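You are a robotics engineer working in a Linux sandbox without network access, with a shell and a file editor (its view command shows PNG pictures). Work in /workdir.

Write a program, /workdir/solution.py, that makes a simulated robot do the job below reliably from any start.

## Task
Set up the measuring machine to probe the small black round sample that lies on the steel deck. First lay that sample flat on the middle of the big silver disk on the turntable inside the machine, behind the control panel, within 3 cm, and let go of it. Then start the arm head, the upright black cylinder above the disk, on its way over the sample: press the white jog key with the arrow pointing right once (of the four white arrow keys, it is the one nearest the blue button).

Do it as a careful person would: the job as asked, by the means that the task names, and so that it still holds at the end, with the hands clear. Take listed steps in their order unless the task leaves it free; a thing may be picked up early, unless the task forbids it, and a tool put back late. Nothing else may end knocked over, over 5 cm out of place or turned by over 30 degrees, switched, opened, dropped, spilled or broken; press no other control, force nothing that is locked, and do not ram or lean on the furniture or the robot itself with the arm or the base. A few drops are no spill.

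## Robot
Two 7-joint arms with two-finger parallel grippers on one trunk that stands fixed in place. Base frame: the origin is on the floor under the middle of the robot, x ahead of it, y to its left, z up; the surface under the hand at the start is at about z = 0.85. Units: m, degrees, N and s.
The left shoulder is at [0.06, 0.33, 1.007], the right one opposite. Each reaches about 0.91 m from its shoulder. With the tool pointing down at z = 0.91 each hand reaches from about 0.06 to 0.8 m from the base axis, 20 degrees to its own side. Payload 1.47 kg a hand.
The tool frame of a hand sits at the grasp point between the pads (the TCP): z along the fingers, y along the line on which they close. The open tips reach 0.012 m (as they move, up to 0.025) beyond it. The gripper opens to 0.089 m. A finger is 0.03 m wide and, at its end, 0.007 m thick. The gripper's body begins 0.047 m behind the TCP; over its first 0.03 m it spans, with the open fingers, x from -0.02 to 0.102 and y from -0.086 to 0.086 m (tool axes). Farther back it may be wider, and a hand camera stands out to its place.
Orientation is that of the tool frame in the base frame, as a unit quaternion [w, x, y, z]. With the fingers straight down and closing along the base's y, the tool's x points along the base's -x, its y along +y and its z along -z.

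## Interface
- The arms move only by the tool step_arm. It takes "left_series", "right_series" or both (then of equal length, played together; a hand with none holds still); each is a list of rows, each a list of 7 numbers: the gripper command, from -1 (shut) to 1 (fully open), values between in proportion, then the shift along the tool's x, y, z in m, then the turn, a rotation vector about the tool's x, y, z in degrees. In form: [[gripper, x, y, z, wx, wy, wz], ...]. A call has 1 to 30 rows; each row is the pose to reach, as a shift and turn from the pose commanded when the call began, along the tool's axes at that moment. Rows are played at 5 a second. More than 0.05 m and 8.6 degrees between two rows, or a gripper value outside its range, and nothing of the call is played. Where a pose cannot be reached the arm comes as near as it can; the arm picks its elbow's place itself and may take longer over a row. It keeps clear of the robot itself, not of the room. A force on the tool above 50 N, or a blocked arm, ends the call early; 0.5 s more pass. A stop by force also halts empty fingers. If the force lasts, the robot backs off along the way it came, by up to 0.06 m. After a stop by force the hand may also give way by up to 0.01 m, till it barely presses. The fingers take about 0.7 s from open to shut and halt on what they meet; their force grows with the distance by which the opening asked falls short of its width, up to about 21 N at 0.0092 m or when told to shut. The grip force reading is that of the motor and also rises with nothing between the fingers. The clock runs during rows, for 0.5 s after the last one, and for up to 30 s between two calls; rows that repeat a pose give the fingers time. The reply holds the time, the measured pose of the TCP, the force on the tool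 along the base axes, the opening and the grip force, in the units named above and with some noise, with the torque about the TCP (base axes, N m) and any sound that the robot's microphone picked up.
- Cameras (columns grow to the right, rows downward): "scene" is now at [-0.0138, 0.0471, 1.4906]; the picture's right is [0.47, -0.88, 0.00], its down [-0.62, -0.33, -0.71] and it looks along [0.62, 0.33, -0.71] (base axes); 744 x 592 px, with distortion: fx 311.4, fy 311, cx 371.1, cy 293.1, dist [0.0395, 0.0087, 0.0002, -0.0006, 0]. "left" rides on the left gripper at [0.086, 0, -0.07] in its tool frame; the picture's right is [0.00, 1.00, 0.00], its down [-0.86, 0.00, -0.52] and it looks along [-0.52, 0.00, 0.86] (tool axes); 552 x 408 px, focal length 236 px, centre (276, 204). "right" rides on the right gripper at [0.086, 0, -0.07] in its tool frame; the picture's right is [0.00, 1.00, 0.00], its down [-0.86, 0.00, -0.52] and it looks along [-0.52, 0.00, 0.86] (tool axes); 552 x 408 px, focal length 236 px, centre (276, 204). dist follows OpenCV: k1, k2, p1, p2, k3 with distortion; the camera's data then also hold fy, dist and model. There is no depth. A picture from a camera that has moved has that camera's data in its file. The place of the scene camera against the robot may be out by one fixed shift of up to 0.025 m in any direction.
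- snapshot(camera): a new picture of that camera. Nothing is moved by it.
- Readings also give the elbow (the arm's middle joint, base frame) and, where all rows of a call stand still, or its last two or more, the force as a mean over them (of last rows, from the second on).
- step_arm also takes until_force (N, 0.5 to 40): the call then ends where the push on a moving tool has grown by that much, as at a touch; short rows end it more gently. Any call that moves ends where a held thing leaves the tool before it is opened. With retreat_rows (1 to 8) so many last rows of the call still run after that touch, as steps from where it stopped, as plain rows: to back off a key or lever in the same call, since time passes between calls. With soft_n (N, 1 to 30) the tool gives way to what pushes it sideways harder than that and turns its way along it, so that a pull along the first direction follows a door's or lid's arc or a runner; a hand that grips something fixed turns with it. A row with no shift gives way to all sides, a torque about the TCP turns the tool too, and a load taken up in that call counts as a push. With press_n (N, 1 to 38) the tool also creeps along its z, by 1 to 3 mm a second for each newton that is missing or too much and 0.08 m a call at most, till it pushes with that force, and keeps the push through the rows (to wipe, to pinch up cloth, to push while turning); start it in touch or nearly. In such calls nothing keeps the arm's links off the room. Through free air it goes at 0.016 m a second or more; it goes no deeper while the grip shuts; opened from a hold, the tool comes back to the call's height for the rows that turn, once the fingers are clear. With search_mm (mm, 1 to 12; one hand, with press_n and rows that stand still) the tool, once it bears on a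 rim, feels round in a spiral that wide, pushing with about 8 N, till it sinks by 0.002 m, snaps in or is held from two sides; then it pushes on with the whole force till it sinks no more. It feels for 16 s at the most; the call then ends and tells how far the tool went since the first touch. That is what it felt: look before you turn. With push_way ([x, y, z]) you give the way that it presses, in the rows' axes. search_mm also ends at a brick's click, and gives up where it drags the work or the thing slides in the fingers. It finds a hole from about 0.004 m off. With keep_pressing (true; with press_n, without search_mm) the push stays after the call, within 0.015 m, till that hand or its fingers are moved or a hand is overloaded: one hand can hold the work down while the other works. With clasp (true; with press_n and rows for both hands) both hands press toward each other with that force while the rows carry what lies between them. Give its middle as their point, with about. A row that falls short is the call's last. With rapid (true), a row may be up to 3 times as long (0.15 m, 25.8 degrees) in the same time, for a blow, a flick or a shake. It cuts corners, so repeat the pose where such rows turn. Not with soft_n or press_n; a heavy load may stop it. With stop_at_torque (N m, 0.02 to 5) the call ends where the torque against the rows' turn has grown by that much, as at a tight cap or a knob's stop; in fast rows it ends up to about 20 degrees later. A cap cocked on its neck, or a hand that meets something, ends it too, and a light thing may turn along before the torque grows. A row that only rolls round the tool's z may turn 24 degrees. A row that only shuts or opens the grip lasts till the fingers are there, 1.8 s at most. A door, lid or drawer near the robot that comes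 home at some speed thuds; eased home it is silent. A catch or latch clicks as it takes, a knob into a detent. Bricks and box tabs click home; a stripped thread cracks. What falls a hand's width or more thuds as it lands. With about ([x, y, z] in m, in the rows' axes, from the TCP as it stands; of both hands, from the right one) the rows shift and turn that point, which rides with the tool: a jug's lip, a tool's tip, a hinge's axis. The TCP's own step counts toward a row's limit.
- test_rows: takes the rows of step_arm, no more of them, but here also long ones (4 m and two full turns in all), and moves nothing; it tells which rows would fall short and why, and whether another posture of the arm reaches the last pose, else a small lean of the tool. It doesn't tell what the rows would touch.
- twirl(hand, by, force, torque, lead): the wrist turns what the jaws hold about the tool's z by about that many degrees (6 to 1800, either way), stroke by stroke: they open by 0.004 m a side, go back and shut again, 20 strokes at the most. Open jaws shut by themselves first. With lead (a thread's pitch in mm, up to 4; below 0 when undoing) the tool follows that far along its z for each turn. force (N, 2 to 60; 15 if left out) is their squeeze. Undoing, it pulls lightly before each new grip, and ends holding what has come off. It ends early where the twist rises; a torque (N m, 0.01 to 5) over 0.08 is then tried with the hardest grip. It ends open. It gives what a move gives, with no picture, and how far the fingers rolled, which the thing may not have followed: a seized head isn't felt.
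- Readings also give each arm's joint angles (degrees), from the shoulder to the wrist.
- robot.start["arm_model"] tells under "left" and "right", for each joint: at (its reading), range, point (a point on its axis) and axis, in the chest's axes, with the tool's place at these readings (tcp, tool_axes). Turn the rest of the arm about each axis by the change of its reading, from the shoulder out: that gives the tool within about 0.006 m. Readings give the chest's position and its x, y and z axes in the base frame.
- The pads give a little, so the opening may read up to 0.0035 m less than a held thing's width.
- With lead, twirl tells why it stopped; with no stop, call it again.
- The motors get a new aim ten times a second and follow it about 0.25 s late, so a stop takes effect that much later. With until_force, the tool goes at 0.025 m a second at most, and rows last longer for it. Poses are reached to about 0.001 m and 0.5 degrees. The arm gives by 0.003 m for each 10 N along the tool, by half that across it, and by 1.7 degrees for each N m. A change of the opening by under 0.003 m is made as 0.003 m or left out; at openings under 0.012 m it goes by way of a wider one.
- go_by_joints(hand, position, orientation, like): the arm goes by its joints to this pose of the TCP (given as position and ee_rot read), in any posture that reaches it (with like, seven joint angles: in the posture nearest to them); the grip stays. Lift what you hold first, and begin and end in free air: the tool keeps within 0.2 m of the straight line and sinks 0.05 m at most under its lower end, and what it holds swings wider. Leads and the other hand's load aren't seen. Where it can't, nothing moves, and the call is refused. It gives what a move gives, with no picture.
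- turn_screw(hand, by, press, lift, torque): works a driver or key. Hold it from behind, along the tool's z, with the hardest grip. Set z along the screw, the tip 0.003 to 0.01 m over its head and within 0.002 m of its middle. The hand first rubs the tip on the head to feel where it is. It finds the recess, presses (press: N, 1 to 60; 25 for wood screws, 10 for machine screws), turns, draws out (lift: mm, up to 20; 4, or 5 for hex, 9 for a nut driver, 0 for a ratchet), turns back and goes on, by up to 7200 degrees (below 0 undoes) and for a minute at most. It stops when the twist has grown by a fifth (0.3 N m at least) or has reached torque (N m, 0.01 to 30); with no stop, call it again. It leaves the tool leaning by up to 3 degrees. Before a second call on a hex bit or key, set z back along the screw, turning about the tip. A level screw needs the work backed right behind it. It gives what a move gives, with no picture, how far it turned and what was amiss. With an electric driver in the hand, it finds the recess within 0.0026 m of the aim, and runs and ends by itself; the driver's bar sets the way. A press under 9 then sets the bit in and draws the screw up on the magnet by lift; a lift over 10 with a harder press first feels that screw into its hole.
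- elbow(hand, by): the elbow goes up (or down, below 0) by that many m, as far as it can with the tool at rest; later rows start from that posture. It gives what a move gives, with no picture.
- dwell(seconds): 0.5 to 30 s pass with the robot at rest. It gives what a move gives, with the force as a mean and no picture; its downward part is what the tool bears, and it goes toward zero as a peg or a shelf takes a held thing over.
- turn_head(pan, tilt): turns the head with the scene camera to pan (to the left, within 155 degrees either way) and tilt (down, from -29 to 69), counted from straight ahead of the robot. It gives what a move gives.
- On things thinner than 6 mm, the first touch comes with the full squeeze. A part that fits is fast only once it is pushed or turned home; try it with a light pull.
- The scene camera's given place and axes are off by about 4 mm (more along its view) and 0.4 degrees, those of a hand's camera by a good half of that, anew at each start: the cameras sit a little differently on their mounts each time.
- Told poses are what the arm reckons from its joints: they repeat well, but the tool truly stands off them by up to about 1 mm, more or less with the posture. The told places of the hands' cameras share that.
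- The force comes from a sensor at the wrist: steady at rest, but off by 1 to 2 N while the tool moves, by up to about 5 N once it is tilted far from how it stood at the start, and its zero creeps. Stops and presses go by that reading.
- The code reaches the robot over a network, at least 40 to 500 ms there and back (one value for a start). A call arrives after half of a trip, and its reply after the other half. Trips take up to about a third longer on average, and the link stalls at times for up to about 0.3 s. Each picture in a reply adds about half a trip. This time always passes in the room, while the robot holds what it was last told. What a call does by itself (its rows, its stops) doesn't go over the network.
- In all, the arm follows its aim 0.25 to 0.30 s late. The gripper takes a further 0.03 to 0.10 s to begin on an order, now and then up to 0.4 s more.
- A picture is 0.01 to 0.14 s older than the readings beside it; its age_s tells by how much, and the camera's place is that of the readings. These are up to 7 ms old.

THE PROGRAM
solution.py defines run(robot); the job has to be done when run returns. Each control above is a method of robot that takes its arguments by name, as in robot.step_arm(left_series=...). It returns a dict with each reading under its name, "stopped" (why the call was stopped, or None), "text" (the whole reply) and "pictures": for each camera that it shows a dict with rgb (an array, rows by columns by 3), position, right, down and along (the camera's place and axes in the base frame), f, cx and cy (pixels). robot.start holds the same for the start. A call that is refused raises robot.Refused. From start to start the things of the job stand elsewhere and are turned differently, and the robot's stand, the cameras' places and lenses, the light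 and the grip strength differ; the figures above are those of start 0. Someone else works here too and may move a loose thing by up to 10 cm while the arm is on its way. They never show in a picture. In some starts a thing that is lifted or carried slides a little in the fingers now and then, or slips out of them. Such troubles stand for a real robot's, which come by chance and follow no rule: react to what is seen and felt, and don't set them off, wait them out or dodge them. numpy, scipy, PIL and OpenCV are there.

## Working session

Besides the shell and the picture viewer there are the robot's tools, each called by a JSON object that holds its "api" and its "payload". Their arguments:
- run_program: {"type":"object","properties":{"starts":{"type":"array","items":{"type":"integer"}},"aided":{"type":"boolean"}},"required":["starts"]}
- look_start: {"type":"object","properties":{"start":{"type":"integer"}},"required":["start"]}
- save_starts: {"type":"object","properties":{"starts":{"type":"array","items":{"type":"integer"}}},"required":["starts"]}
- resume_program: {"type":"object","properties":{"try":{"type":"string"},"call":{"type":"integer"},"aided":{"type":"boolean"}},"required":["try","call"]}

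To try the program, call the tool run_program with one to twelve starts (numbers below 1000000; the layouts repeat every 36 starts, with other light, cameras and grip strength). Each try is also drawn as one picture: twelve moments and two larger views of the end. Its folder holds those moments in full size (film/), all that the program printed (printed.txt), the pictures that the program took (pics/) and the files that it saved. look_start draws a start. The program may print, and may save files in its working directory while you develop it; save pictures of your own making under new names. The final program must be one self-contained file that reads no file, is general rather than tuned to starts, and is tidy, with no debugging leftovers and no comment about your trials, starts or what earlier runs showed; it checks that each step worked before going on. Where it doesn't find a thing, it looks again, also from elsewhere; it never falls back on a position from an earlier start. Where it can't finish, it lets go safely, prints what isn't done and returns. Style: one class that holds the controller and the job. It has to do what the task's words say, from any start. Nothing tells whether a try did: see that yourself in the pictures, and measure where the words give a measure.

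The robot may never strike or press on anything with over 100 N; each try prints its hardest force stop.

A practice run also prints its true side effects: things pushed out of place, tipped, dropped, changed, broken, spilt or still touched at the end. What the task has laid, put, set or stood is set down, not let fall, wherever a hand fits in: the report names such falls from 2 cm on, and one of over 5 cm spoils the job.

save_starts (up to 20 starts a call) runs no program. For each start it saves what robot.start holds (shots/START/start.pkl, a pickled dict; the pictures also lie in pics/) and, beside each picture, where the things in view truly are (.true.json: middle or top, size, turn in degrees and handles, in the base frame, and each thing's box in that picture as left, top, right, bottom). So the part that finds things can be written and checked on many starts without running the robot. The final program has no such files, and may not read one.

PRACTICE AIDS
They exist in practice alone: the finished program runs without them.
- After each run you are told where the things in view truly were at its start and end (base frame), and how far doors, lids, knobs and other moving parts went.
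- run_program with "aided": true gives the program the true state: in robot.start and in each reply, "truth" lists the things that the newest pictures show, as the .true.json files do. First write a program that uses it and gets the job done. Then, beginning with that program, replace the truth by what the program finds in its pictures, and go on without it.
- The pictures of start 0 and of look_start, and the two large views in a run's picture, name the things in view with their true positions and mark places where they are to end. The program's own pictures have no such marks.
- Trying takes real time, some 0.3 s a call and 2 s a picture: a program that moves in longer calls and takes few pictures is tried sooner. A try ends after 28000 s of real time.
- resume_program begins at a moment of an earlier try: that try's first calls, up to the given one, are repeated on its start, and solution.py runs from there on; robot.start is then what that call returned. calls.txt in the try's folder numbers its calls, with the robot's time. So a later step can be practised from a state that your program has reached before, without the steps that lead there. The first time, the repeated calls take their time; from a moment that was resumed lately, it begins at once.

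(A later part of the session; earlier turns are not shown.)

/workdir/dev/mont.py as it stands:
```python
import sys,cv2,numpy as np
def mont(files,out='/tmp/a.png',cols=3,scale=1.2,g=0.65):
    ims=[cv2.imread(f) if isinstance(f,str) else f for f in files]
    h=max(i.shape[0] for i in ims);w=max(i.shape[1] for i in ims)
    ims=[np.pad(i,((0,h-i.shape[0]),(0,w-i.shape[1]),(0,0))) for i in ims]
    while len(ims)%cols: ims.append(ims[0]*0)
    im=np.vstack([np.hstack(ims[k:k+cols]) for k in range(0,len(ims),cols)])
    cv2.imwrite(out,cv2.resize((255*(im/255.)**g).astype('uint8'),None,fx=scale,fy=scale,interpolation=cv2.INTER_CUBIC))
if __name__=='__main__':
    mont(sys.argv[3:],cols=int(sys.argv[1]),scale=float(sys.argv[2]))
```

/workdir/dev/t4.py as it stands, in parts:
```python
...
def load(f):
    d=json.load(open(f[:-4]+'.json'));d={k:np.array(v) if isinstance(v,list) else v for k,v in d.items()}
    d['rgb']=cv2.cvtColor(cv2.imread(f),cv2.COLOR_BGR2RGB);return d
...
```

{"api": "run_program", "payload": {"starts": [0,3,4,7], "aided": true}}

```text
start 0: the program ran to its end; ended at 179 s after 145 calls; force stops 0; side effects: none; picture: runs/013_start0/film.png
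truly, at the start (base frame, m): graphite sample middle [0.409, 0.065, 0.857], turned 125.0 degrees; middle of the circular disk top [0.9, 0.182, 0.998], turned -90.0 degrees; jog right key middle [0.472, 0.178, 0.885], slid to -0.0 (shut 0.0, open 0.002); emergency stop middle [0.547, -0.028, 0.905], slid to -0.0 (shut 0.0, open 0.006); scan key middle [0.468, -0.035, 0.885], slid to -0.0 (shut 0.0, open 0.002); measure key middle [0.468, 0.015, 0.885], slid to -0.0 (shut 0.0, open 0.002); spray bottle trigger middle [0.54, -0.353, 1.075], turned to -0.0 degrees (shut 0.0, open 20.0); zero key middle [0.468, 0.065, 0.885], slid to -0.0 (shut 0.0, open 0.002); jog down key middle [0.454, 0.214, 0.885], slid to -0.0 (shut 0.0, open 0.002); jog left key middle [0.472, 0.25, 0.885], slid to -0.0 (shut 0.0, open 0.002); alumina sample middle [0.477, -0.189, 0.859], turned -90.0 degrees; jog up key middle [0.493, 0.214, 0.885], slid to -0.0 (shut 0.0, open 0.002); steel sample middle [0.539, -0.158, 0.858], turned -90.0 degrees; home key middle [0.468, 0.115, 0.885], slid to -0.0 (shut 0.0, open 0.002); speed dial middle [0.487, 0.312, 0.89], turned to 60.0 degrees (shut 0.0, open 120.0); brass sample middle [0.539, -0.22, 0.859], turned -90.0 degrees
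truly, at the end (base frame, m): graphite sample middle [0.901, 0.18, 1.005], turned 133.0 degrees; middle of the circular disk top [0.9, 0.182, 0.998], turned -90.0 degrees; jog right key middle [0.472, 0.178, 0.885], slid to -0.0 (shut 0.0, open 0.002); jog down key middle [0.454, 0.214, 0.885], slid to -0.0 (shut 0.0, open 0.002); jog left key middle [0.472, 0.25, 0.885], slid to -0.0 (shut 0.0, open 0.002); jog up key middle [0.493, 0.214, 0.885], slid to -0.0 (shut 0.0, open 0.002); speed dial middle [0.487, 0.312, 0.89], turned to 60.0 degrees (shut 0.0, open 120.0); home key middle [0.468, 0.115, 0.885], slid to -0.0 (shut 0.0, open 0.002); zero key middle [0.468, 0.065, 0.885], slid to -0.0 (shut 0.0, open 0.002); spray bottle trigger middle [0.54, -0.353, 1.075], turned to -0.0 degrees (shut 0.0, open 20.0); axis dial middle [0.487, 0.408, 0.89], turned to 0.0 degrees (shut 0.0, open 120.0); measure key middle [0.468, 0.015, 0.885], slid to -0.0 (shut 0.0, open 0.002); mains switch middle [0.557, 0.405, 0.89], turned to 90.0 degrees (shut 0.0, open 90.0); scan key middle [0.468, -0.035, 0.885], slid to -0.0 (shut 0.0, open 0.002); emergency stop middle [0.547, -0.028, 0.905], slid to -0.0 (shut 0.0, open 0.006); front disk clamp middle [0.738, 0.189, 1.002], turned to 0.0 degrees (shut 0.0, open 90.0)
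truly, parts that move: jog right key slides from 0 (shut) to 2 (open) mm: -0 at the start, -0 to -0 on the way, -0 at the end; emergency stop slides from 0 (shut) to 6 (open) mm: -0 at the start, -0 to -0 on the way, -0 at the end; scan key slides from 0 (shut) to 2 (open) mm: -0 at the start, -0 to -0 on the way, -0 at the end; measure key slides from 0 (shut) to 2 (open) mm: -0 at the start, -0 to -0 on the way, -0 at the end; spray bottle trigger turns from 0 (shut) to 20 (open) degrees: -0 at the start, -0 to -0 on the way, -0 at the end; zero key slides from 0 (shut) to 2 (open) mm: -0 at the start, -0 to -0 on the way, -0 at the end; jog down key slides from 0 (shut) to 2 (open) mm: -0 at the start, -0 to -0 on the way, -0 at the end; jog left key slides from 0 (shut) to 2 (open) mm: -0 at the start, -0 to -0 on the way, -0 at the end
mount [-0.6  1.2  6.3] 0.92
[0.4679 0.1143 0.8861] [0.9014 0.1798 0.9971] 45 [0.4119 0.0649 0.8621] 0.82
hover [0.4084 0.0644 0.8621] 0.97 22.9
floor 0.8504 None 0.97
leg [0.409 0.065 0.868] 0.0395 0.0395 31.4
leg [ 0.356 -0.025  0.868] 0.0395 0.0395 32.9
down True [ 0.3582 -0.0262  0.8644] 0.9
hover [ 0.3582 -0.0257  0.8644] 0.98 40.9
floor 0.8506 [ 0.3572 -0.0267  0.8646] 0.89
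DROP 0.525 [0.522 0.099 0.934] None None
TRUE [([0.489, 0.09, 0.887], 0)]
down False None 0.0
search [0.4874 0.0889 0.8916] 0.9148803
hover [0.4879 0.0889 0.8916] 0.83 69.6
TRUE [([0.489, 0.09, 0.887], 0)]
down False None 0.0
search [0.4888 0.0907 0.8876] 0.9729656
hover [0.4848 0.0897 0.8876] 0.84 84.2
TRUE [([0.489, 0.09, 0.887], 0)]
down False None 0.0
search [0.4878 0.0894 0.8906] 0.978284
hover [0.4873 0.0889 0.8906] 0.84 98.9
TRUE [([0.489, 0.09, 0.887], 0)]
down False None 0.0
search [0.4871 0.0892 0.8916] 0.87654877
hover [0.4881 0.0892 0.8916] 0.83 113.2
TRUE [([0.489, 0.09, 0.887], 0)]
down False None 0.0
search [0.4874 0.0886 0.8926] 0.88972235
hover [0.4889 0.0891 0.8926] 0.84 127.5
TRUE [([0.489, 0.09, 0.887], 0)]
floor 0.8896 None 0.84
leg [ 0.357 -0.025  0.868] 0.0385 0.0385 133.6
down True [ 0.3586 -0.025   0.8646] 0.9
hover [ 0.3576 -0.026   0.8646] 0.98 140.5
TRUE [([0.357, -0.025, 0.857], 0)]
floor 0.8503 [ 0.3576 -0.026   0.8643] 0.92
leg [ 0.358 -0.026  0.868] 0.0395 0.0395 149.2
leg [0.901 0.179 1.016] 0.0395 0.0395 154.2
down True [0.9016 0.1793 1.0111] 1.0
far None 0.64
key [0.472  0.1784 0.8861] click 390

start 3: the program ran to its end; ended at 172 s after 97 calls; force stops 0; side effects: none; picture: runs/013_start3/film.png
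truly, at the start (base frame, m): graphite sample middle [0.39, 0.073, 0.857], turned -92.0 degrees; middle of the circular disk top [0.9, 0.182, 0.998], turned -90.0 degrees; jog right key middle [0.472, 0.178, 0.885], slid to -0.0 (shut 0.0, open 0.002); jog down key middle [0.454, 0.214, 0.885], slid to -0.0 (shut 0.0, open 0.002); scan key middle [0.468, -0.035, 0.885], slid to -0.0 (shut 0.0, open 0.002); measure key middle [0.468, 0.015, 0.885], slid to -0.0 (shut 0.0, open 0.002); jog left key middle [0.472, 0.25, 0.885], slid to -0.0 (shut 0.0, open 0.002); jog up key middle [0.493, 0.214, 0.885], slid to -0.0 (shut 0.0, open 0.002); home key middle [0.468, 0.115, 0.885], slid to -0.0 (shut 0.0, open 0.002); zero key middle [0.468, 0.065, 0.885], slid to -0.0 (shut 0.0, open 0.002); speed dial middle [0.487, 0.312, 0.89], turned to 60.0 degrees (shut 0.0, open 120.0); emergency stop middle [0.547, -0.028, 0.905], slid to -0.0 (shut 0.0, open 0.006); alumina sample middle [0.477, -0.189, 0.859], turned -90.0 degrees; axis dial middle [0.487, 0.408, 0.89], turned to 0.0 degrees (shut 0.0, open 120.0); steel sample middle [0.539, -0.158, 0.858], turned -90.0 degrees; spray bottle trigger middle [0.54, -0.353, 1.075], turned to -0.0 degrees (shut 0.0, open 20.0)
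truly, at the end (base frame, m): graphite sample middle [0.901, 0.184, 1.005], turned -19.0 degrees; middle of the circular disk top [0.9, 0.182, 0.998], turned -90.0 degrees; jog right key middle [0.472, 0.178, 0.885], slid to -0.0 (shut 0.0, open 0.002); jog down key middle [0.454, 0.214, 0.885], slid to -0.0 (shut 0.0, open 0.002); jog left key middle [0.472, 0.25, 0.885], slid to -0.0 (shut 0.0, open 0.002); jog up key middle [0.493, 0.214, 0.885], slid to -0.0 (shut 0.0, open 0.002); speed dial middle [0.487, 0.312, 0.89], turned to 60.0 degrees (shut 0.0, open 120.0); home key middle [0.468, 0.115, 0.885], slid to -0.0 (shut 0.0, open 0.002); zero key middle [0.468, 0.065, 0.885], slid to -0.0 (shut 0.0, open 0.002); spray bottle trigger middle [0.54, -0.353, 1.075], turned to -0.0 degrees (shut 0.0, open 20.0); axis dial middle [0.487, 0.408, 0.89], turned to 0.0 degrees (shut 0.0, open 120.0); measure key middle [0.468, 0.015, 0.885], slid to -0.0 (shut 0.0, open 0.002); mains switch middle [0.557, 0.405, 0.89], turned to 90.0 degrees (shut 0.0, open 90.0); scan key middle [0.468, -0.035, 0.885], slid to -0.0 (shut 0.0, open 0.002); emergency stop middle [0.547, -0.028, 0.905], slid to -0.0 (shut 0.0, open 0.006); front disk clamp middle [0.738, 0.189, 1.002], turned to 0.0 degrees (shut 0.0, open 90.0)
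truly, parts that move: jog right key slides from 0 (shut) to 2 (open) mm: -0 at the start, -0 to -0 on the way, -0 at the end; jog down key slides from 0 (shut) to 2 (open) mm: -0 at the start, -0 to -0 on the way, -0 at the end; scan key slides from 0 (shut) to 2 (open) mm: -0 at the start, -0 to -0 on the way, -0 at the end; measure key slides from 0 (shut) to 2 (open) mm: -0 at the start, -0 to -0 on the way, -0 at the end; jog left key slides from 0 (shut) to 2 (open) mm: -0 at the start, -0 to -0 on the way, -0 at the end; jog up key slides from 0 (shut) to 2 (open) mm: -0 at the start, -0 to -0 on the way, -0 at the end; home key slides from 0 (shut) to 2 (open) mm: -0 at the start, -0 to -0 on the way, -0 at the end; zero key slides from 0 (shut) to 2 (open) mm: -0 at the start, -0 to -0 on the way, -0 at the end
mount [-0.6  0.6  2.4] 0.92
[0.4678 0.1156 0.888 ] [0.9033 0.1824 0.996 ] 45 [0.3905 0.0739 0.864 ] 0.99
hover [0.39   0.0734 0.864 ] 0.98 28.1
floor 0.8502 None 0.98
leg [0.389 0.073 0.868] 0.0396 0.0396 38.7
leg [ 0.357 -0.024  0.868] 0.0396 0.0396 40.5
down True [ 0.3587 -0.0238  0.8642] 0.9
hover [ 0.3602 -0.0253  0.8642] 0.99 50.0
floor 0.8506 [ 0.3602 -0.0253  0.8646] 0.87
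DROP 0.572 [0.574 0.139 0.934] None None
TRUE [([0.498, 0.131, 0.889], 7)]
down False None 0.0
search None 0.5307547
search None 0.6031382
search None 0.5681438
search [0.4977 0.1294 0.8976] 0.72160304
hover [0.4972 0.1304 0.8976] 0.68 104.0
TRUE [([0.498, 0.131, 0.889], 7)]
floor 0.8896 None 0.68
leg [ 0.357 -0.024  0.868] 0.0384 0.0384 112.8
down True [ 0.3581 -0.0236  0.8646] 0.93
hover [ 0.3601 -0.0251  0.8646] 0.99 121.5
TRUE [([0.358, -0.024, 0.857], 0)]
floor 0.8504 [ 0.3596 -0.0251  0.8644] 0.88
leg [ 0.359 -0.025  0.868] 0.0391 0.0391 133.3
leg [0.904 0.183 1.012] 0.0391 0.0391 138.6
down True [0.9029 0.1846 1.01  ] 1.0
far [0.9038 0.1849 1.01  ] 0.96
key [0.4721 0.1792 0.888 ] click 1901

start 4: the program ran to its end; ended at 88 s after 56 calls; force stops 0; side effects: sample graphite was dropped, not set down; graphite sample was let fall 7 cm into its place; picture: runs/013_start4/film.png
truly, at the start (base frame, m): graphite sample middle [0.35, 0.14, 0.857], turned -19.0 degrees; middle of the circular disk top [0.9, 0.182, 0.998], turned -90.0 degrees; jog right key middle [0.472, 0.178, 0.885], slid to -0.0 (shut 0.0, open 0.002); jog down key middle [0.454, 0.214, 0.885], slid to -0.0 (shut 0.0, open 0.002); jog left key middle [0.472, 0.25, 0.885], slid to -0.0 (shut 0.0, open 0.002); scan key middle [0.468, -0.035, 0.885], slid to -0.0 (shut 0.0, open 0.002); speed dial middle [0.487, 0.312, 0.89], turned to 60.0 degrees (shut 0.0, open 120.0); measure key middle [0.468, 0.015, 0.885], slid to -0.0 (shut 0.0, open 0.002); jog up key middle [0.493, 0.214, 0.885], slid to -0.0 (shut 0.0, open 0.002); spray bottle trigger middle [0.54, -0.353, 1.075], turned to -0.0 degrees (shut 0.0, open 20.0); zero key middle [0.468, 0.065, 0.885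], slid to -0.0 (shut 0.0, open 0.002); home key middle [0.468, 0.115, 0.885], slid to -0.0 (shut 0.0, open 0.002); emergency stop middle [0.547, -0.028, 0.905], slid to -0.0 (shut 0.0, open 0.006); axis dial middle [0.487, 0.408, 0.89], turned to 0.0 degrees (shut 0.0, open 120.0); alumina sample middle [0.477, -0.189, 0.859], turned -90.0 degrees; mains switch middle [0.557, 0.405, 0.89], turned to 90.0 degrees (shut 0.0, open 90.0)
truly, at the end (base frame, m): graphite sample middle [0.618, 0.226, 0.881], turned -147.0 degrees; middle of the circular disk top [0.9, 0.182, 0.998], turned -90.0 degrees; jog right key middle [0.472, 0.178, 0.885], slid to -0.0 (shut 0.0, open 0.002); jog down key middle [0.454, 0.214, 0.885], slid to -0.0 (shut 0.0, open 0.002); jog left key middle [0.472, 0.25, 0.885], slid to -0.0 (shut 0.0, open 0.002); jog up key middle [0.493, 0.214, 0.885], slid to -0.0 (shut 0.0, open 0.002); speed dial middle [0.487, 0.312, 0.89], turned to 60.0 degrees (shut 0.0, open 120.0); home key middle [0.468, 0.115, 0.885], slid to -0.0 (shut 0.0, open 0.002); zero key middle [0.468, 0.065, 0.885], slid to -0.0 (shut 0.0, open 0.002); spray bottle trigger middle [0.54, -0.353, 1.075], turned to -0.0 degrees (shut 0.0, open 20.0); axis dial middle [0.487, 0.408, 0.89], turned to 0.0 degrees (shut 0.0, open 120.0); measure key middle [0.468, 0.015, 0.885], slid to -0.0 (shut 0.0, open 0.002); mains switch middle [0.557, 0.405, 0.89], turned to 90.0 degrees (shut 0.0, open 90.0); scan key middle [0.468, -0.035, 0.885], slid to -0.0 (shut 0.0, open 0.002); emergency stop middle [0.547, -0.028, 0.905], slid to -0.0 (shut 0.0, open 0.006); front disk clamp middle [0.738, 0.189, 1.002], turned to 0.0 degrees (shut 0.0, open 90.0)
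truly, parts that move: jog right key slides from 0 (shut) to 2 (open) mm: -0 at the start, -0 to -0 on the way, -0 at the end; jog down key slides from 0 (shut) to 2 (open) mm: -0 at the start, -0 to -0 on the way, -0 at the end; jog left key slides from 0 (shut) to 2 (open) mm: -0 at the start, -0 to -0 on the way, -0 at the end; scan key slides from 0 (shut) to 2 (open) mm: -0 at the start, -0 to -0 on the way, -0 at the end; speed dial turns from 0 (shut) to 120 (open) degrees: 60 at the start, 60 to 60 on the way, 60 at the end; measure key slides from 0 (shut) to 2 (open) mm: -0 at the start, -0 to -0 on the way, -0 at the end; jog up key slides from 0 (shut) to 2 (open) mm: -0 at the start, -0 to -0 on the way, -0 at the end; spray bottle trigger turns from 0 (shut) to 20 (open) degrees: -0 at the start, -0 to -0 on the way, -0 at the end
mount [ 1.2 -3.   0.9] 0.93
[0.4687 0.1132 0.888 ] [0.9027 0.1796 0.998 ] 45 [0.351  0.1388 0.864 ] 1.0
hover [0.351  0.1393 0.864 ] 0.98 24.3
floor 0.8504 None 0.98
leg [0.351 0.139 0.869] 0.0397 0.0397 33.3
leg [ 0.358 -0.022  0.868] 0.0397 0.0397 35.3
down True [ 0.3583 -0.0219  0.8644] 0.89
hover [ 0.3593 -0.0224  0.8644] 0.99 43.7
floor 0.8511 [ 0.3593 -0.0219  0.8651] 0.93
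DROP 0.62 [0.621 0.175 0.961] None None
TRUE [([0.618, 0.226, 0.881], 0)]
down False None 0.0
search None 0.50395525
search None 0.48181838
search [0.7604 0.4103 0.9411] 0.7398454
Not done: lay the sample on the middle of the disk; press the jog-right key (the hand did not get to [0.76  0.41  1.085]).

start 7: the program ran to its end; ended at 171 s after 103 calls; force stops 0; side effects: none; picture: runs/013_start7/film.png
truly, at the start (base frame, m): graphite sample middle [0.415, 0.146, 0.857], turned -9.0 degrees; middle of the circular disk top [0.9, 0.182, 0.998], turned -90.0 degrees; jog right key middle [0.472, 0.178, 0.885], slid to -0.0 (shut 0.0, open 0.002); jog down key middle [0.454, 0.214, 0.885], slid to -0.0 (shut 0.0, open 0.002); jog left key middle [0.472, 0.25, 0.885], slid to -0.0 (shut 0.0, open 0.002); jog up key middle [0.493, 0.214, 0.885], slid to -0.0 (shut 0.0, open 0.002); speed dial middle [0.487, 0.312, 0.89], turned to 60.0 degrees (shut 0.0, open 120.0); scan key middle [0.468, -0.035, 0.885], slid to -0.0 (shut 0.0, open 0.002); home key middle [0.468, 0.115, 0.885], slid to -0.0 (shut 0.0, open 0.002); measure key middle [0.468, 0.015, 0.885], slid to -0.0 (shut 0.0, open 0.002); emergency stop middle [0.547, -0.028, 0.905], slid to -0.0 (shut 0.0, open 0.006); zero key middle [0.468, 0.065, 0.885], slid to -0.0 (shut 0.0, open 0.002); spray bottle trigger middle [0.54, -0.353, 1.075], turned to -0.0 degrees (shut 0.0, open 20.0); axis dial middle [0.487, 0.408, 0.89], turned to 0.0 degrees (shut 0.0, open 120.0); alumina sample middle [0.477, -0.189, 0.859], turned -90.0 degrees; steel sample middle [0.539, -0.158, 0.858], turned -90.0 degrees
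truly, at the end (base frame, m): graphite sample middle [0.317, 0.197, 0.87], turned 109.0 degrees; middle of the circular disk top [0.9, 0.182, 0.998], turned -90.0 degrees; jog right key middle [0.472, 0.178, 0.885], slid to -0.0 (shut 0.0, open 0.002); jog down key middle [0.454, 0.214, 0.885], slid to -0.0 (shut 0.0, open 0.002); jog left key middle [0.472, 0.25, 0.885], slid to -0.0 (shut 0.0, open 0.002); jog up key middle [0.493, 0.214, 0.885], slid to -0.0 (shut 0.0, open 0.002); speed dial middle [0.487, 0.312, 0.89], turned to 60.0 degrees (shut 0.0, open 120.0); home key middle [0.468, 0.115, 0.885], slid to -0.0 (shut 0.0, open 0.002); zero key middle [0.468, 0.065, 0.885], slid to -0.0 (shut 0.0, open 0.002); spray bottle trigger middle [0.54, -0.353, 1.075], turned to -0.0 degrees (shut 0.0, open 20.0); axis dial middle [0.487, 0.408, 0.89], turned to 0.0 degrees (shut 0.0, open 120.0); measure key middle [0.468, 0.015, 0.885], slid to -0.0 (shut 0.0, open 0.002); mains switch middle [0.557, 0.405, 0.89], turned to 90.0 degrees (shut 0.0, open 90.0); scan key middle [0.468, -0.035, 0.885], slid to -0.0 (shut 0.0, open 0.002); emergency stop middle [0.547, -0.028, 0.905], slid to -0.0 (shut 0.0, open 0.006); front disk clamp middle [0.738, 0.189, 1.002], turned to 0.0 degrees (shut 0.0, open 90.0)
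truly, parts that move: jog right key slides from 0 (shut) to 2 (open) mm: -0 at the start, -0 to -0 on the way, -0 at the end; jog down key slides from 0 (shut) to 2 (open) mm: -0 at the start, -0 to -0 on the way, -0 at the end; jog left key slides from 0 (shut) to 2 (open) mm: -0 at the start, -0 to -0 on the way, -0 at the end; jog up key slides from 0 (shut) to 2 (open) mm: -0 at the start, -0 to -0 on the way, -0 at the end; speed dial turns from 0 (shut) to 120 (open) degrees: 60 at the start, 60 to 60 on the way, 60 at the end; scan key slides from 0 (shut) to 2 (open) mm: -0 at the start, -0 to -0 on the way, -0 at the end; home key slides from 0 (shut) to 2 (open) mm: -0 at the start, -0 to -0 on the way, -0 at the end; measure key slides from 0 (shut) to 2 (open) mm: -0 at the start, -0 to -0 on the way, -0 at the end
mount [-0.3  0.6  0.9] 0.95
[0.4695 0.1147 0.8872] [0.903  0.1807 0.9992] 45 [0.4182 0.1459 0.8632] 0.95
hover [0.4157 0.1449 0.8632] 0.94 26.3
floor 0.8512 None 0.94
leg [0.368 0.008 0.869] 0.0392 0.0 37.2
down False [0.3867 0.0556 0.8652] 0.98
hover [0.3872 0.0566 0.8652] 0.98 45.1
floor 0.8511 None 0.98
leg [ 0.359 -0.019  0.869] 0.0392 0.0 55.4
down False [0.3729 0.0068 0.8651] 0.97
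hover [0.3739 0.0068 0.8651] 1.0 64.6
floor 0.852 [0.3739 0.0068 0.866 ] 0.9
DROP 0.69 [0.69  0.218 1.029] None stopped in row 5 (left hand): the held thing left the tool; the commanded pose is now the measured one
TRUE [([0.317, 0.197, 0.87], 93)]
down False None 0.33
search None 0.315852
search None 0.3687506
search None 0.3630193
search None 0.32297385
search None 0.34727815
search None 0.42567948
search None 0.31788263
search [0.7559 0.406  0.948 ] 0.72958636
hover None 0.37 129.9
search None 0.44823563
search None 0.45682812
search None 0.5002695
search None 0.3353515
search None 0.33624446
search None 0.37603673
search None 0.302772
search None 0.3418476
Not done: lay the sample on the middle of the disk; press the jog-right key (the sample was not found).
```

```bash
cd /workdir; cat runs/005_start7/solution.py | cut -c1-200; cat runs/005_start7/printed.txt | cut -c1-200 | head -40
```

```text
import numpy as np,pickle
from scipy.spatial.transform import Rotation as Ro
np.set_printoptions(precision=4,suppress=True,linewidth=200)
def tool(tilt,yaw,up=True):
    t=np.radians(tilt)
    z=np.array([np.sin(t),0,-np.cos(t)]);x=np.array([np.cos(t),0,np.sin(t)])*(1 if up else -1)
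    return Ro.from_euler('z',yaw,degrees=True).as_matrix()@np.c_[x,np.cross(z,x),z]
class B:
    def __init__(s,robot):
        s.r=robot;s.st=dict(robot.start);s.g={'left':1,'right':1};s.shots={}
    def up(s,o):
        s.st.update(o);return o
    def pose(s,h):
        q=s.st[h+'_ee_rot'];return np.array(s.st[h+'_position']),Ro.from_quat([*q[1:],q[0]]).as_matrix()
    def rows(s,h,p,R,step=0.035,ang=7):
        p0,R0=s.pose(h)
        d=R0.T@(np.array(p)-p0);w=Ro.from_matrix(R0.T@R).as_rotvec(degrees=True)
        n=max(1,int(np.ceil(max(np.linalg.norm(d)/step,np.linalg.norm(w)/ang))))
        return [[s.g[h],*(d*k/n).tolist(),*(w*k/n).tolist()] for k in range(1,n+1)]
    def move(s,h,p,R=None,step=0.035,**kw):
        if R is None:R=s.pose(h)[1]
        while True:
            rows=s.rows(h,p,R,step)
            o=s.up(s.r.step_arm(**{h+'_series':rows[:30]},**kw))
            if len(rows)<=30 or o['stopped']:break
        print('move',h,np.array(p),'->',o[h+'_position'],o[h+'_joint angles'],o[h+'_force'],o['stopped'],'t',o['time_s'],list(o.get('pictures',{})))
        return o
    def joints(s,h,p,R,like=None):
        q=Ro.from_matrix(R).as_quat()
        kw={} if like is None else {'like':list(map(float,like))}
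        try:
            o=s.up(s.r.go_by_joints(hand=h,position=list(map(float,p)),orientation=[float(q[3]),*map(float,q[:3])],**kw))
        except s.r.Refused as e:
            print('REFUSED',p,e);return None
        print('joints',h,np.array(p),'->',o[h+'_position'],o[h+'_joint angles'],o[h+'_force'],o['stopped'],'t',o['time_s'])
        return o
    def snap(s,c,name):
        o=s.r.snapshot(camera=c);s.shots[name]=o['pictures'][c];pickle.dump(s.shots,open('shots.pkl','wb'));return o
def grip(b,h,gap):
    b.g[h]=gap/0.089*2-1
    o=b.up(b.r.step_arm(**{h+'_series':[[b.g[h],0,0,0,0,0,0]]*2}));print('gap',o[h+'_finger_gap'],o[h+'_gripper_force'],o['time_s'])
T={}
def look(b,name,c='left'):
    o=b.snap(c,name)
    tr=o.get('truth') or []
    if isinstance(tr,dict): tr=tr['things']
    for t in tr: T[t['name']]=t
    b.shots[name]['truth']={t['name']:t for t in tr};b.shots[name]['pose']=b.pose('left')
    pickle.dump(b.shots,open('shots.pkl','wb'))
    s=b.shots[name]['truth'].get('graphite sample')
    print('  look',name,s and (s['centre'],s['tilt']),'gap',b.st['left_finger_gap'])
    return np.array(T['graphite sample']['centre'])
def az(p): return np.degrees(np.arctan2(p[1]-0.33,p[0]-0.06))
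def corner(tilt,yaw):
    R=tool(tilt,yaw);return R@np.array([-0.015 if tilt else 0,0,0.0242])
def pick(b,tilt,yaw,tag):
    R=tool(tilt,yaw);c=corner(tilt,yaw);s=np.array(T['graphite sample']['centre'])
    grip(b,'left',0.062)
    for k in range(4):
        b.move('left',s-c+[0,0,0.07],R);s2=look(b,tag+'h%d'%k)
        if np.linalg.norm(s2-s)>0.003: s=s2;continue
        b.move('left',s-c+[0,0,0.014],R);s2=look(b,tag+'l%d'%k)
        if np.linalg.norm(s2-s)>0.003: s=s2;b.move('left',b.pose('left')[0]+[0,0,0.05]);continue
        break
    b.move('left',s-c+[0,0,-0.0055],R,step=0.005)
    grip(b,'left',0);look(b,tag+'g')
def run(robot):
    b=B(robot)
    b.move('right',(0.30,-0.30,1.27),tool(0,-20,False))
    b.joints('left',(0.36,0.22,1.12),tool(15,0),like=[20,-30,0,125,0,60,20]);look(b,'o0')
    b.move('left',(0.36,0.08,1.12),tool(15,0));look(b,'o1')
    K=np.array(T['jog right key']['centre'])
    b.move('left',K+[0.10,-0.08,0.31],tool(60,-10));look(b,'d0')
    b.move('left',K+[0.22,0.03,0.27],tool(55,-10));look(b,'d1')
    D=np.array(T['middle of the circular disk']['top'])
    b.move('left',(0.40,0.15,1.05),tool(15,0));look(b,'o2')
    pick(b,0,0,'u')
    p=b.pose('left')[0]
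    b.move('left',p+[0,0,0.02],step=0.01);look(b,'u1')
    b.move('left',(0.355,-0.02,p[2]+0.02));look(b,'u2')
    b.move('left',(0.355,-0.02,p[2]-0.01),step=0.002,until_force=3)
    grip(b,'left',0.062)
    b.move('left',(0.355,-0.02,0.96));s=look(b,'u3')
    pick(b,45,az(s),'t')
    p=b.pose('left')[0];c=corner(45,-10)
    b.move('left',p+[0,0,0.09],step=0.02);look(b,'c0')
    for i,w in enumerate([(0.55,0.12,1.01),(0.68,0.19,1.06),D-c+[0,0,0.03]]):
        o=b.move('left',w,tool(45,az(w)),step=0.03);look(b,'c%d'%(i+1))
    b.move('left',D-c+[0,0,-0.01],step=0.002,until_force=3);look(b,'p0')
    grip(b,'left',0.062)
    b.move('left',D-c+[-0.01,0,0.04],step=0.01);look(b,'p1')
    b.move('left',D-c+[-0.12,0.02,0.08]);look(b,'p2')
    b.move('left',(0.65,0.22,1.08),tool(45,-10))
    b.move('left',K+[-0.03,0,0.12],tool(15,0));look(b,'k0')
    b.move('left',K+[0,0,0.08],tool(0,0));look(b,'k1')
    grip(b,'left',0)
    b.move('left',K+[0,0,0.04],tool(0,0));look(b,'k2')
    rows=[[-1,0,0,0.0015*k,0,0,0] for k in range(1,14)]+[[-1,0,0,0.0195-0.008,0,0,0],[-1,0,0,0.0195-0.016,0,0,0]]
    o=b.up(robot.step_arm(left_series=rows,until_force=5,retreat_rows=2));print(o['text'].split('head pan')[1],o['left_position'],[k for k in o if 'left' not in k and 'right' not in k])
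    b.move('left',K+[0,0,0.04],tool(0,0));look(b,'k3')
    b.move('left',(0.36,0.22,1.12),tool(15,0));look(b,'end','scene')
move right [ 0.3  -0.3   1.27] -> [0.2996, -0.2998, 1.2695] [37.3, -32.0, -14.5, 91.7, -8.6, 119.1, -139.2] [0.0, -0.1, 0.1] None t 2.6 []
joints left [0.36 0.22 1.12] -> [0.3605, 0.2201, 1.12] [15.1, -41.7, 6.0, 131.1, -1.1, 76.6, 20.4] [-0.3, -0.3, -0.1] None t 6.6
  look o0 ([0.415, 0.146, 0.857], 0) gap 0.0888
move left [0.36 0.08 1.12] -> [0.3587, 0.0799, 1.1193] [16.5, -28.4, 22.3, 120.4, 1.1, 74.0, 37.0] [-0.8, 0.0, 0.0] None t 8.9 []
  look o1 ([0.415, 0.146, 0.857], 0) gap 0.0888
move left [0.572 0.098 1.195] -> [0.5729, 0.0977, 1.1955] [0.2, -18.3, 22.3, 125.4, -25.3, 14.3, 36.2] [-0.4, 0.0, 0.0] None t 11.9 []
  look d0 ([0.415, 0.146, 0.857], 0) gap 0.0888
move left [0.692 0.208 1.155] -> [0.6917, 0.2077, 1.155] [4.6, 0.1, 6.2, 113.4, -2.8, 11.7, 3.1] [-0.5, 0.3, 0.4] None t 14.3 []
  look d1 ([0.415, 0.146, 0.857], 0) gap 0.0888
move left [0.4  0.15 1.05] -> [0.3991, 0.148, 1.0494] [12.4, -30.8, 16.5, 135.1, 1.4, 60.6, 27.4] [-0.8, -0.3, -0.1] None t 17.9 []
  look o2 ([0.415, 0.146, 0.857], 0) gap 0.0888
gap 0.0621 0.0 20.1
move left [0.415  0.146  0.9512] -> [0.415, 0.1452, 0.9503] [11.4, -12.5, 15.2, 132.5, 3.7, 59.8, 24.6] [-0.1, -0.3, -0.1] None t 21.6 []
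  look uh0 ([0.415, 0.146, 0.857], 0) gap 0.0621
move left [0.415  0.146  0.8952] -> [0.4144, 0.1465, 0.8948] [11.3, -8.1, 15.9, 138.1, 2.8, 49.9, 25.4] [-0.5, 0.2, 0.0] None t 23.6 []
  look ul0 ([0.415, 0.146, 0.857], 0) gap 0.0621
move left [0.415  0.146  0.8757] -> [0.4156, 0.1455, 0.8763] [11.3, -5.8, 16.0, 139.3, 2.1, 46.5, 25.5] [-0.1, 0.5, 0.0] None t 25.8 []
gap 0.0392 27.7 27.5
  look ug ([0.415, 0.147, 0.857], 1) gap 0.0392
move left [0.4156 0.1459 0.8965] -> [0.4155, 0.1459, 0.8968] [11.4, -8.3, 15.6, 138.1, 3.2, 49.7, 24.4] [0.0, 0.0, -0.7] None t 29.5 []
  look u1 ([0.415, 0.147, 0.877], 1) gap 0.0392
move left [ 0.355  -0.02    0.8965] -> [0.3549, -0.0204, 0.8956] [21.7, 2.9, 28.4, 126.5, -1.6, 50.6, 50.8] [-0.3, -0.2, -0.7] None t 32.1 []
  look u2 ([0.355, -0.019, 0.876], 1) gap 0.0392
move left [ 0.355  -0.02    0.8665] -> [0.3549, -0.0199, 0.8767] [21.9, 4.8, 28.2, 127.9, -2.8, 47.5, 51.6] [-0.1, 0.2, 0.0] stopped in row 13 (left hand): the force on the tool changed by as much as 
gap 0.0621 0.1 37.9
move left [ 0.355 -0.02   0.96 ] -> [0.3553, -0.0201, 0.9603] [21.4, -2.4, 28.0, 120.6, 1.5, 61.0, 48.4] [-0.4, -0.1, 0.1] None t 39.4 []
  look u3 ([0.355, -0.019, 0.857], 0) gap 0.0621
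gap 0.0621 0.1 41.1
move left [ 0.3508 -0.014   0.9547] -> [0.3508, -0.0139, 0.9546] [48.4, -19.2, 4.0, 161.7, 9.1, -7.3, -6.4] [-0.6, -0.2, 0.0] None t 44.0 []
  look th0 ([0.355, -0.019, 0.857], 0) gap 0.0621
move left [ 0.3508 -0.014   0.8987] -> [0.3502, -0.0148, 0.8994] [58.5, -7.2, -8.5, 163.9, 1.3, -21.7, -2.0] [-0.4, -0.5, 0.2] None t 45.8 []
  look tl0 ([0.355, -0.019, 0.857], 0) gap 0.0621
move left [ 0.3508 -0.014   0.8792] -> [0.3516, -0.0128, 0.8782] [58.7, -1.6, -8.2, 164.1, 2.4, -27.7, -1.6] [-0.2, 0.3, -0.1] None t 48.2 []
gap 0.0392 28.1 50.2
  look tg ([0.356, -0.018, 0.857], 0) gap 0.0392
move left [ 0.3514 -0.0128  0.9689] -> [0.3518, -0.0136, 0.9693] [47.7, -21.7, 5.4, 160.9, 13.5, -4.6, -9.9] [-0.4, -0.1, -0.5] None t 52.7 []
  look c0 ([0.357, -0.018, 0.947], 0) gap 0.0392
move left [0.55 0.12 1.01] -> [0.5503, 0.1202, 1.0085] [19.6, -10.0, 4.2, 142.4, 5.2, 2.9, -4.3] [-0.3, 0.1, -0.8] None t 55.9 []
  look c1 ([0.557, 0.118, 0.987], 1) gap 0.0392
move left [0.68 0.19 1.06] -> [0.6804, 0.1887, 1.0598] [12.8, 4.6, 0.1, 117.1, 0.4, 13.2, -0.4] [-0.8, -0.2, -0.7] None t 58.5 []
```

```bash
cd /workdir; cat > dev/ls.py <<'E'
import sys,glob,json,numpy as np
for f in sorted(glob.glob(f'/workdir/runs/{sys.argv[1]}/pics/*left.json')):
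    print(f[-13:-10],np.round(json.load(open(f))['position'],2).tolist(),end='; ')
print()
E
python3 dev/ls.py 013_start3; python3 dev/ls.py 013_start4; python3 dev/ls.py 013_start7
```

```text
000 [0.24, 0.21, 1.24]; 005 [0.43, 0.22, 1.21]; 007 [0.42, 0.22, 1.21]; 010 [0.43, 0.08, 1.21]; 012 [0.66, 0.2, 1.28]; 015 [0.56, 0.1, 1.31]; 021 [0.45, 0.07, 1.01]; 034 [0.44, -0.02, 0.98]; 037 [0.36, -0.03, 1.04]; 041 [0.36, -0.03, 0.99]; 053 [0.6, 0.16, 1.12]; 058 [0.66, 0.21, 1.28]; 061 [0.56, 0.1, 1.31]; 063 [0.58, 0.28, 1.3]; 066 [0.64, 0.08, 1.34]; 068 [0.41, -0.06, 1.2]; 071 [0.41, 0.06, 1.2]; 076 [0.58, 0.13, 1.03]; 086 [0.44, -0.03, 0.99]; 089 [0.36, -0.03, 1.04]; 093 [0.36, -0.03, 0.99]; 103 [0.91, 0.18, 1.17]; 106 [0.66, 0.21, 1.28]; 109 [0.5, 0.19, 1.08]; 116 [0.5, 0.2, 1.08]; 
000 [0.2, 0.26, 1.29]; 005 [0.42, 0.22, 1.21]; 007 [0.42, 0.22, 1.21]; 009 [0.43, 0.08, 1.21]; 012 [0.66, 0.2, 1.28]; 014 [0.56, 0.09, 1.31]; 020 [0.44, 0.14, 1.0]; 033 [0.44, -0.02, 0.98]; 036 [0.36, -0.03, 1.04]; 040 [0.36, -0.03, 0.99]; 051 [0.65, 0.19, 1.16]; 056 [0.66, 0.2, 1.28]; 058 [0.56, 0.09, 1.31]; 061 [0.58, 0.28, 1.3]; 063 [0.64, 0.07, 1.34]; 
000 [0.23, 0.23, 1.23]; 005 [0.42, 0.22, 1.21]; 007 [0.42, 0.22, 1.21]; 009 [0.42, 0.08, 1.21]; 012 [0.66, 0.21, 1.28]; 015 [0.56, 0.1, 1.31]; 021 [0.46, 0.15, 1.02]; 032 [0.45, 0.01, 1.0]; 036 [0.45, 0.05, 1.01]; 047 [0.44, -0.02, 1.0]; 052 [0.38, 0.0, 1.04]; 056 [0.38, 0.0, 0.99]; 067 [0.48, 0.08, 1.08]; 072 [0.42, -0.07, 1.2]; 075 [0.42, 0.05, 1.2]; 077 [0.41, 0.17, 1.2]; 080 [0.42, 0.29, 1.2]; 082 [0.33, 0.01, 1.2]; 085 [0.37, -0.15, 1.2]; 088 [0.66, 0.2, 1.28]; 090 [0.56, 0.1, 1.31]; 093 [0.58, 0.28, 1.3]; 095 [0.64, 0.08, 1.34]; 100 [0.76, 0.41, 1.13]; 105 [0.66, 0.21, 1.28]; 107 [0.56, 0.1, 1.31]; 110 [0.58, 0.28, 1.3]; 112 [0.64, 0.08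, 1.34]; 115 [0.41, -0.06, 1.2]; 117 [0.42, 0.05, 1.2]; 120 [0.41, 0.17, 1.2]; 122 [0.41, 0.29, 1.2]; 124 [0.33, 0.01, 1.2]; 127 [0.37, -0.15, 1.2]; 
```

```bash
cd /workdir/runs; python3 ../dev/mont.py 3 0.9 013_start3/pics/061_left.png 013_start3/pics/071_left.png 013_start3/pics/076_left.png 013_start4/pics/056_left.png 013_start4/pics/058_left.png 013_start4/pics/061_left.png 013_start7/pics/075_left.png 013_start7/pics/077_left.png 013_start7/pics/082_left.png
```

```text
(no output)
```

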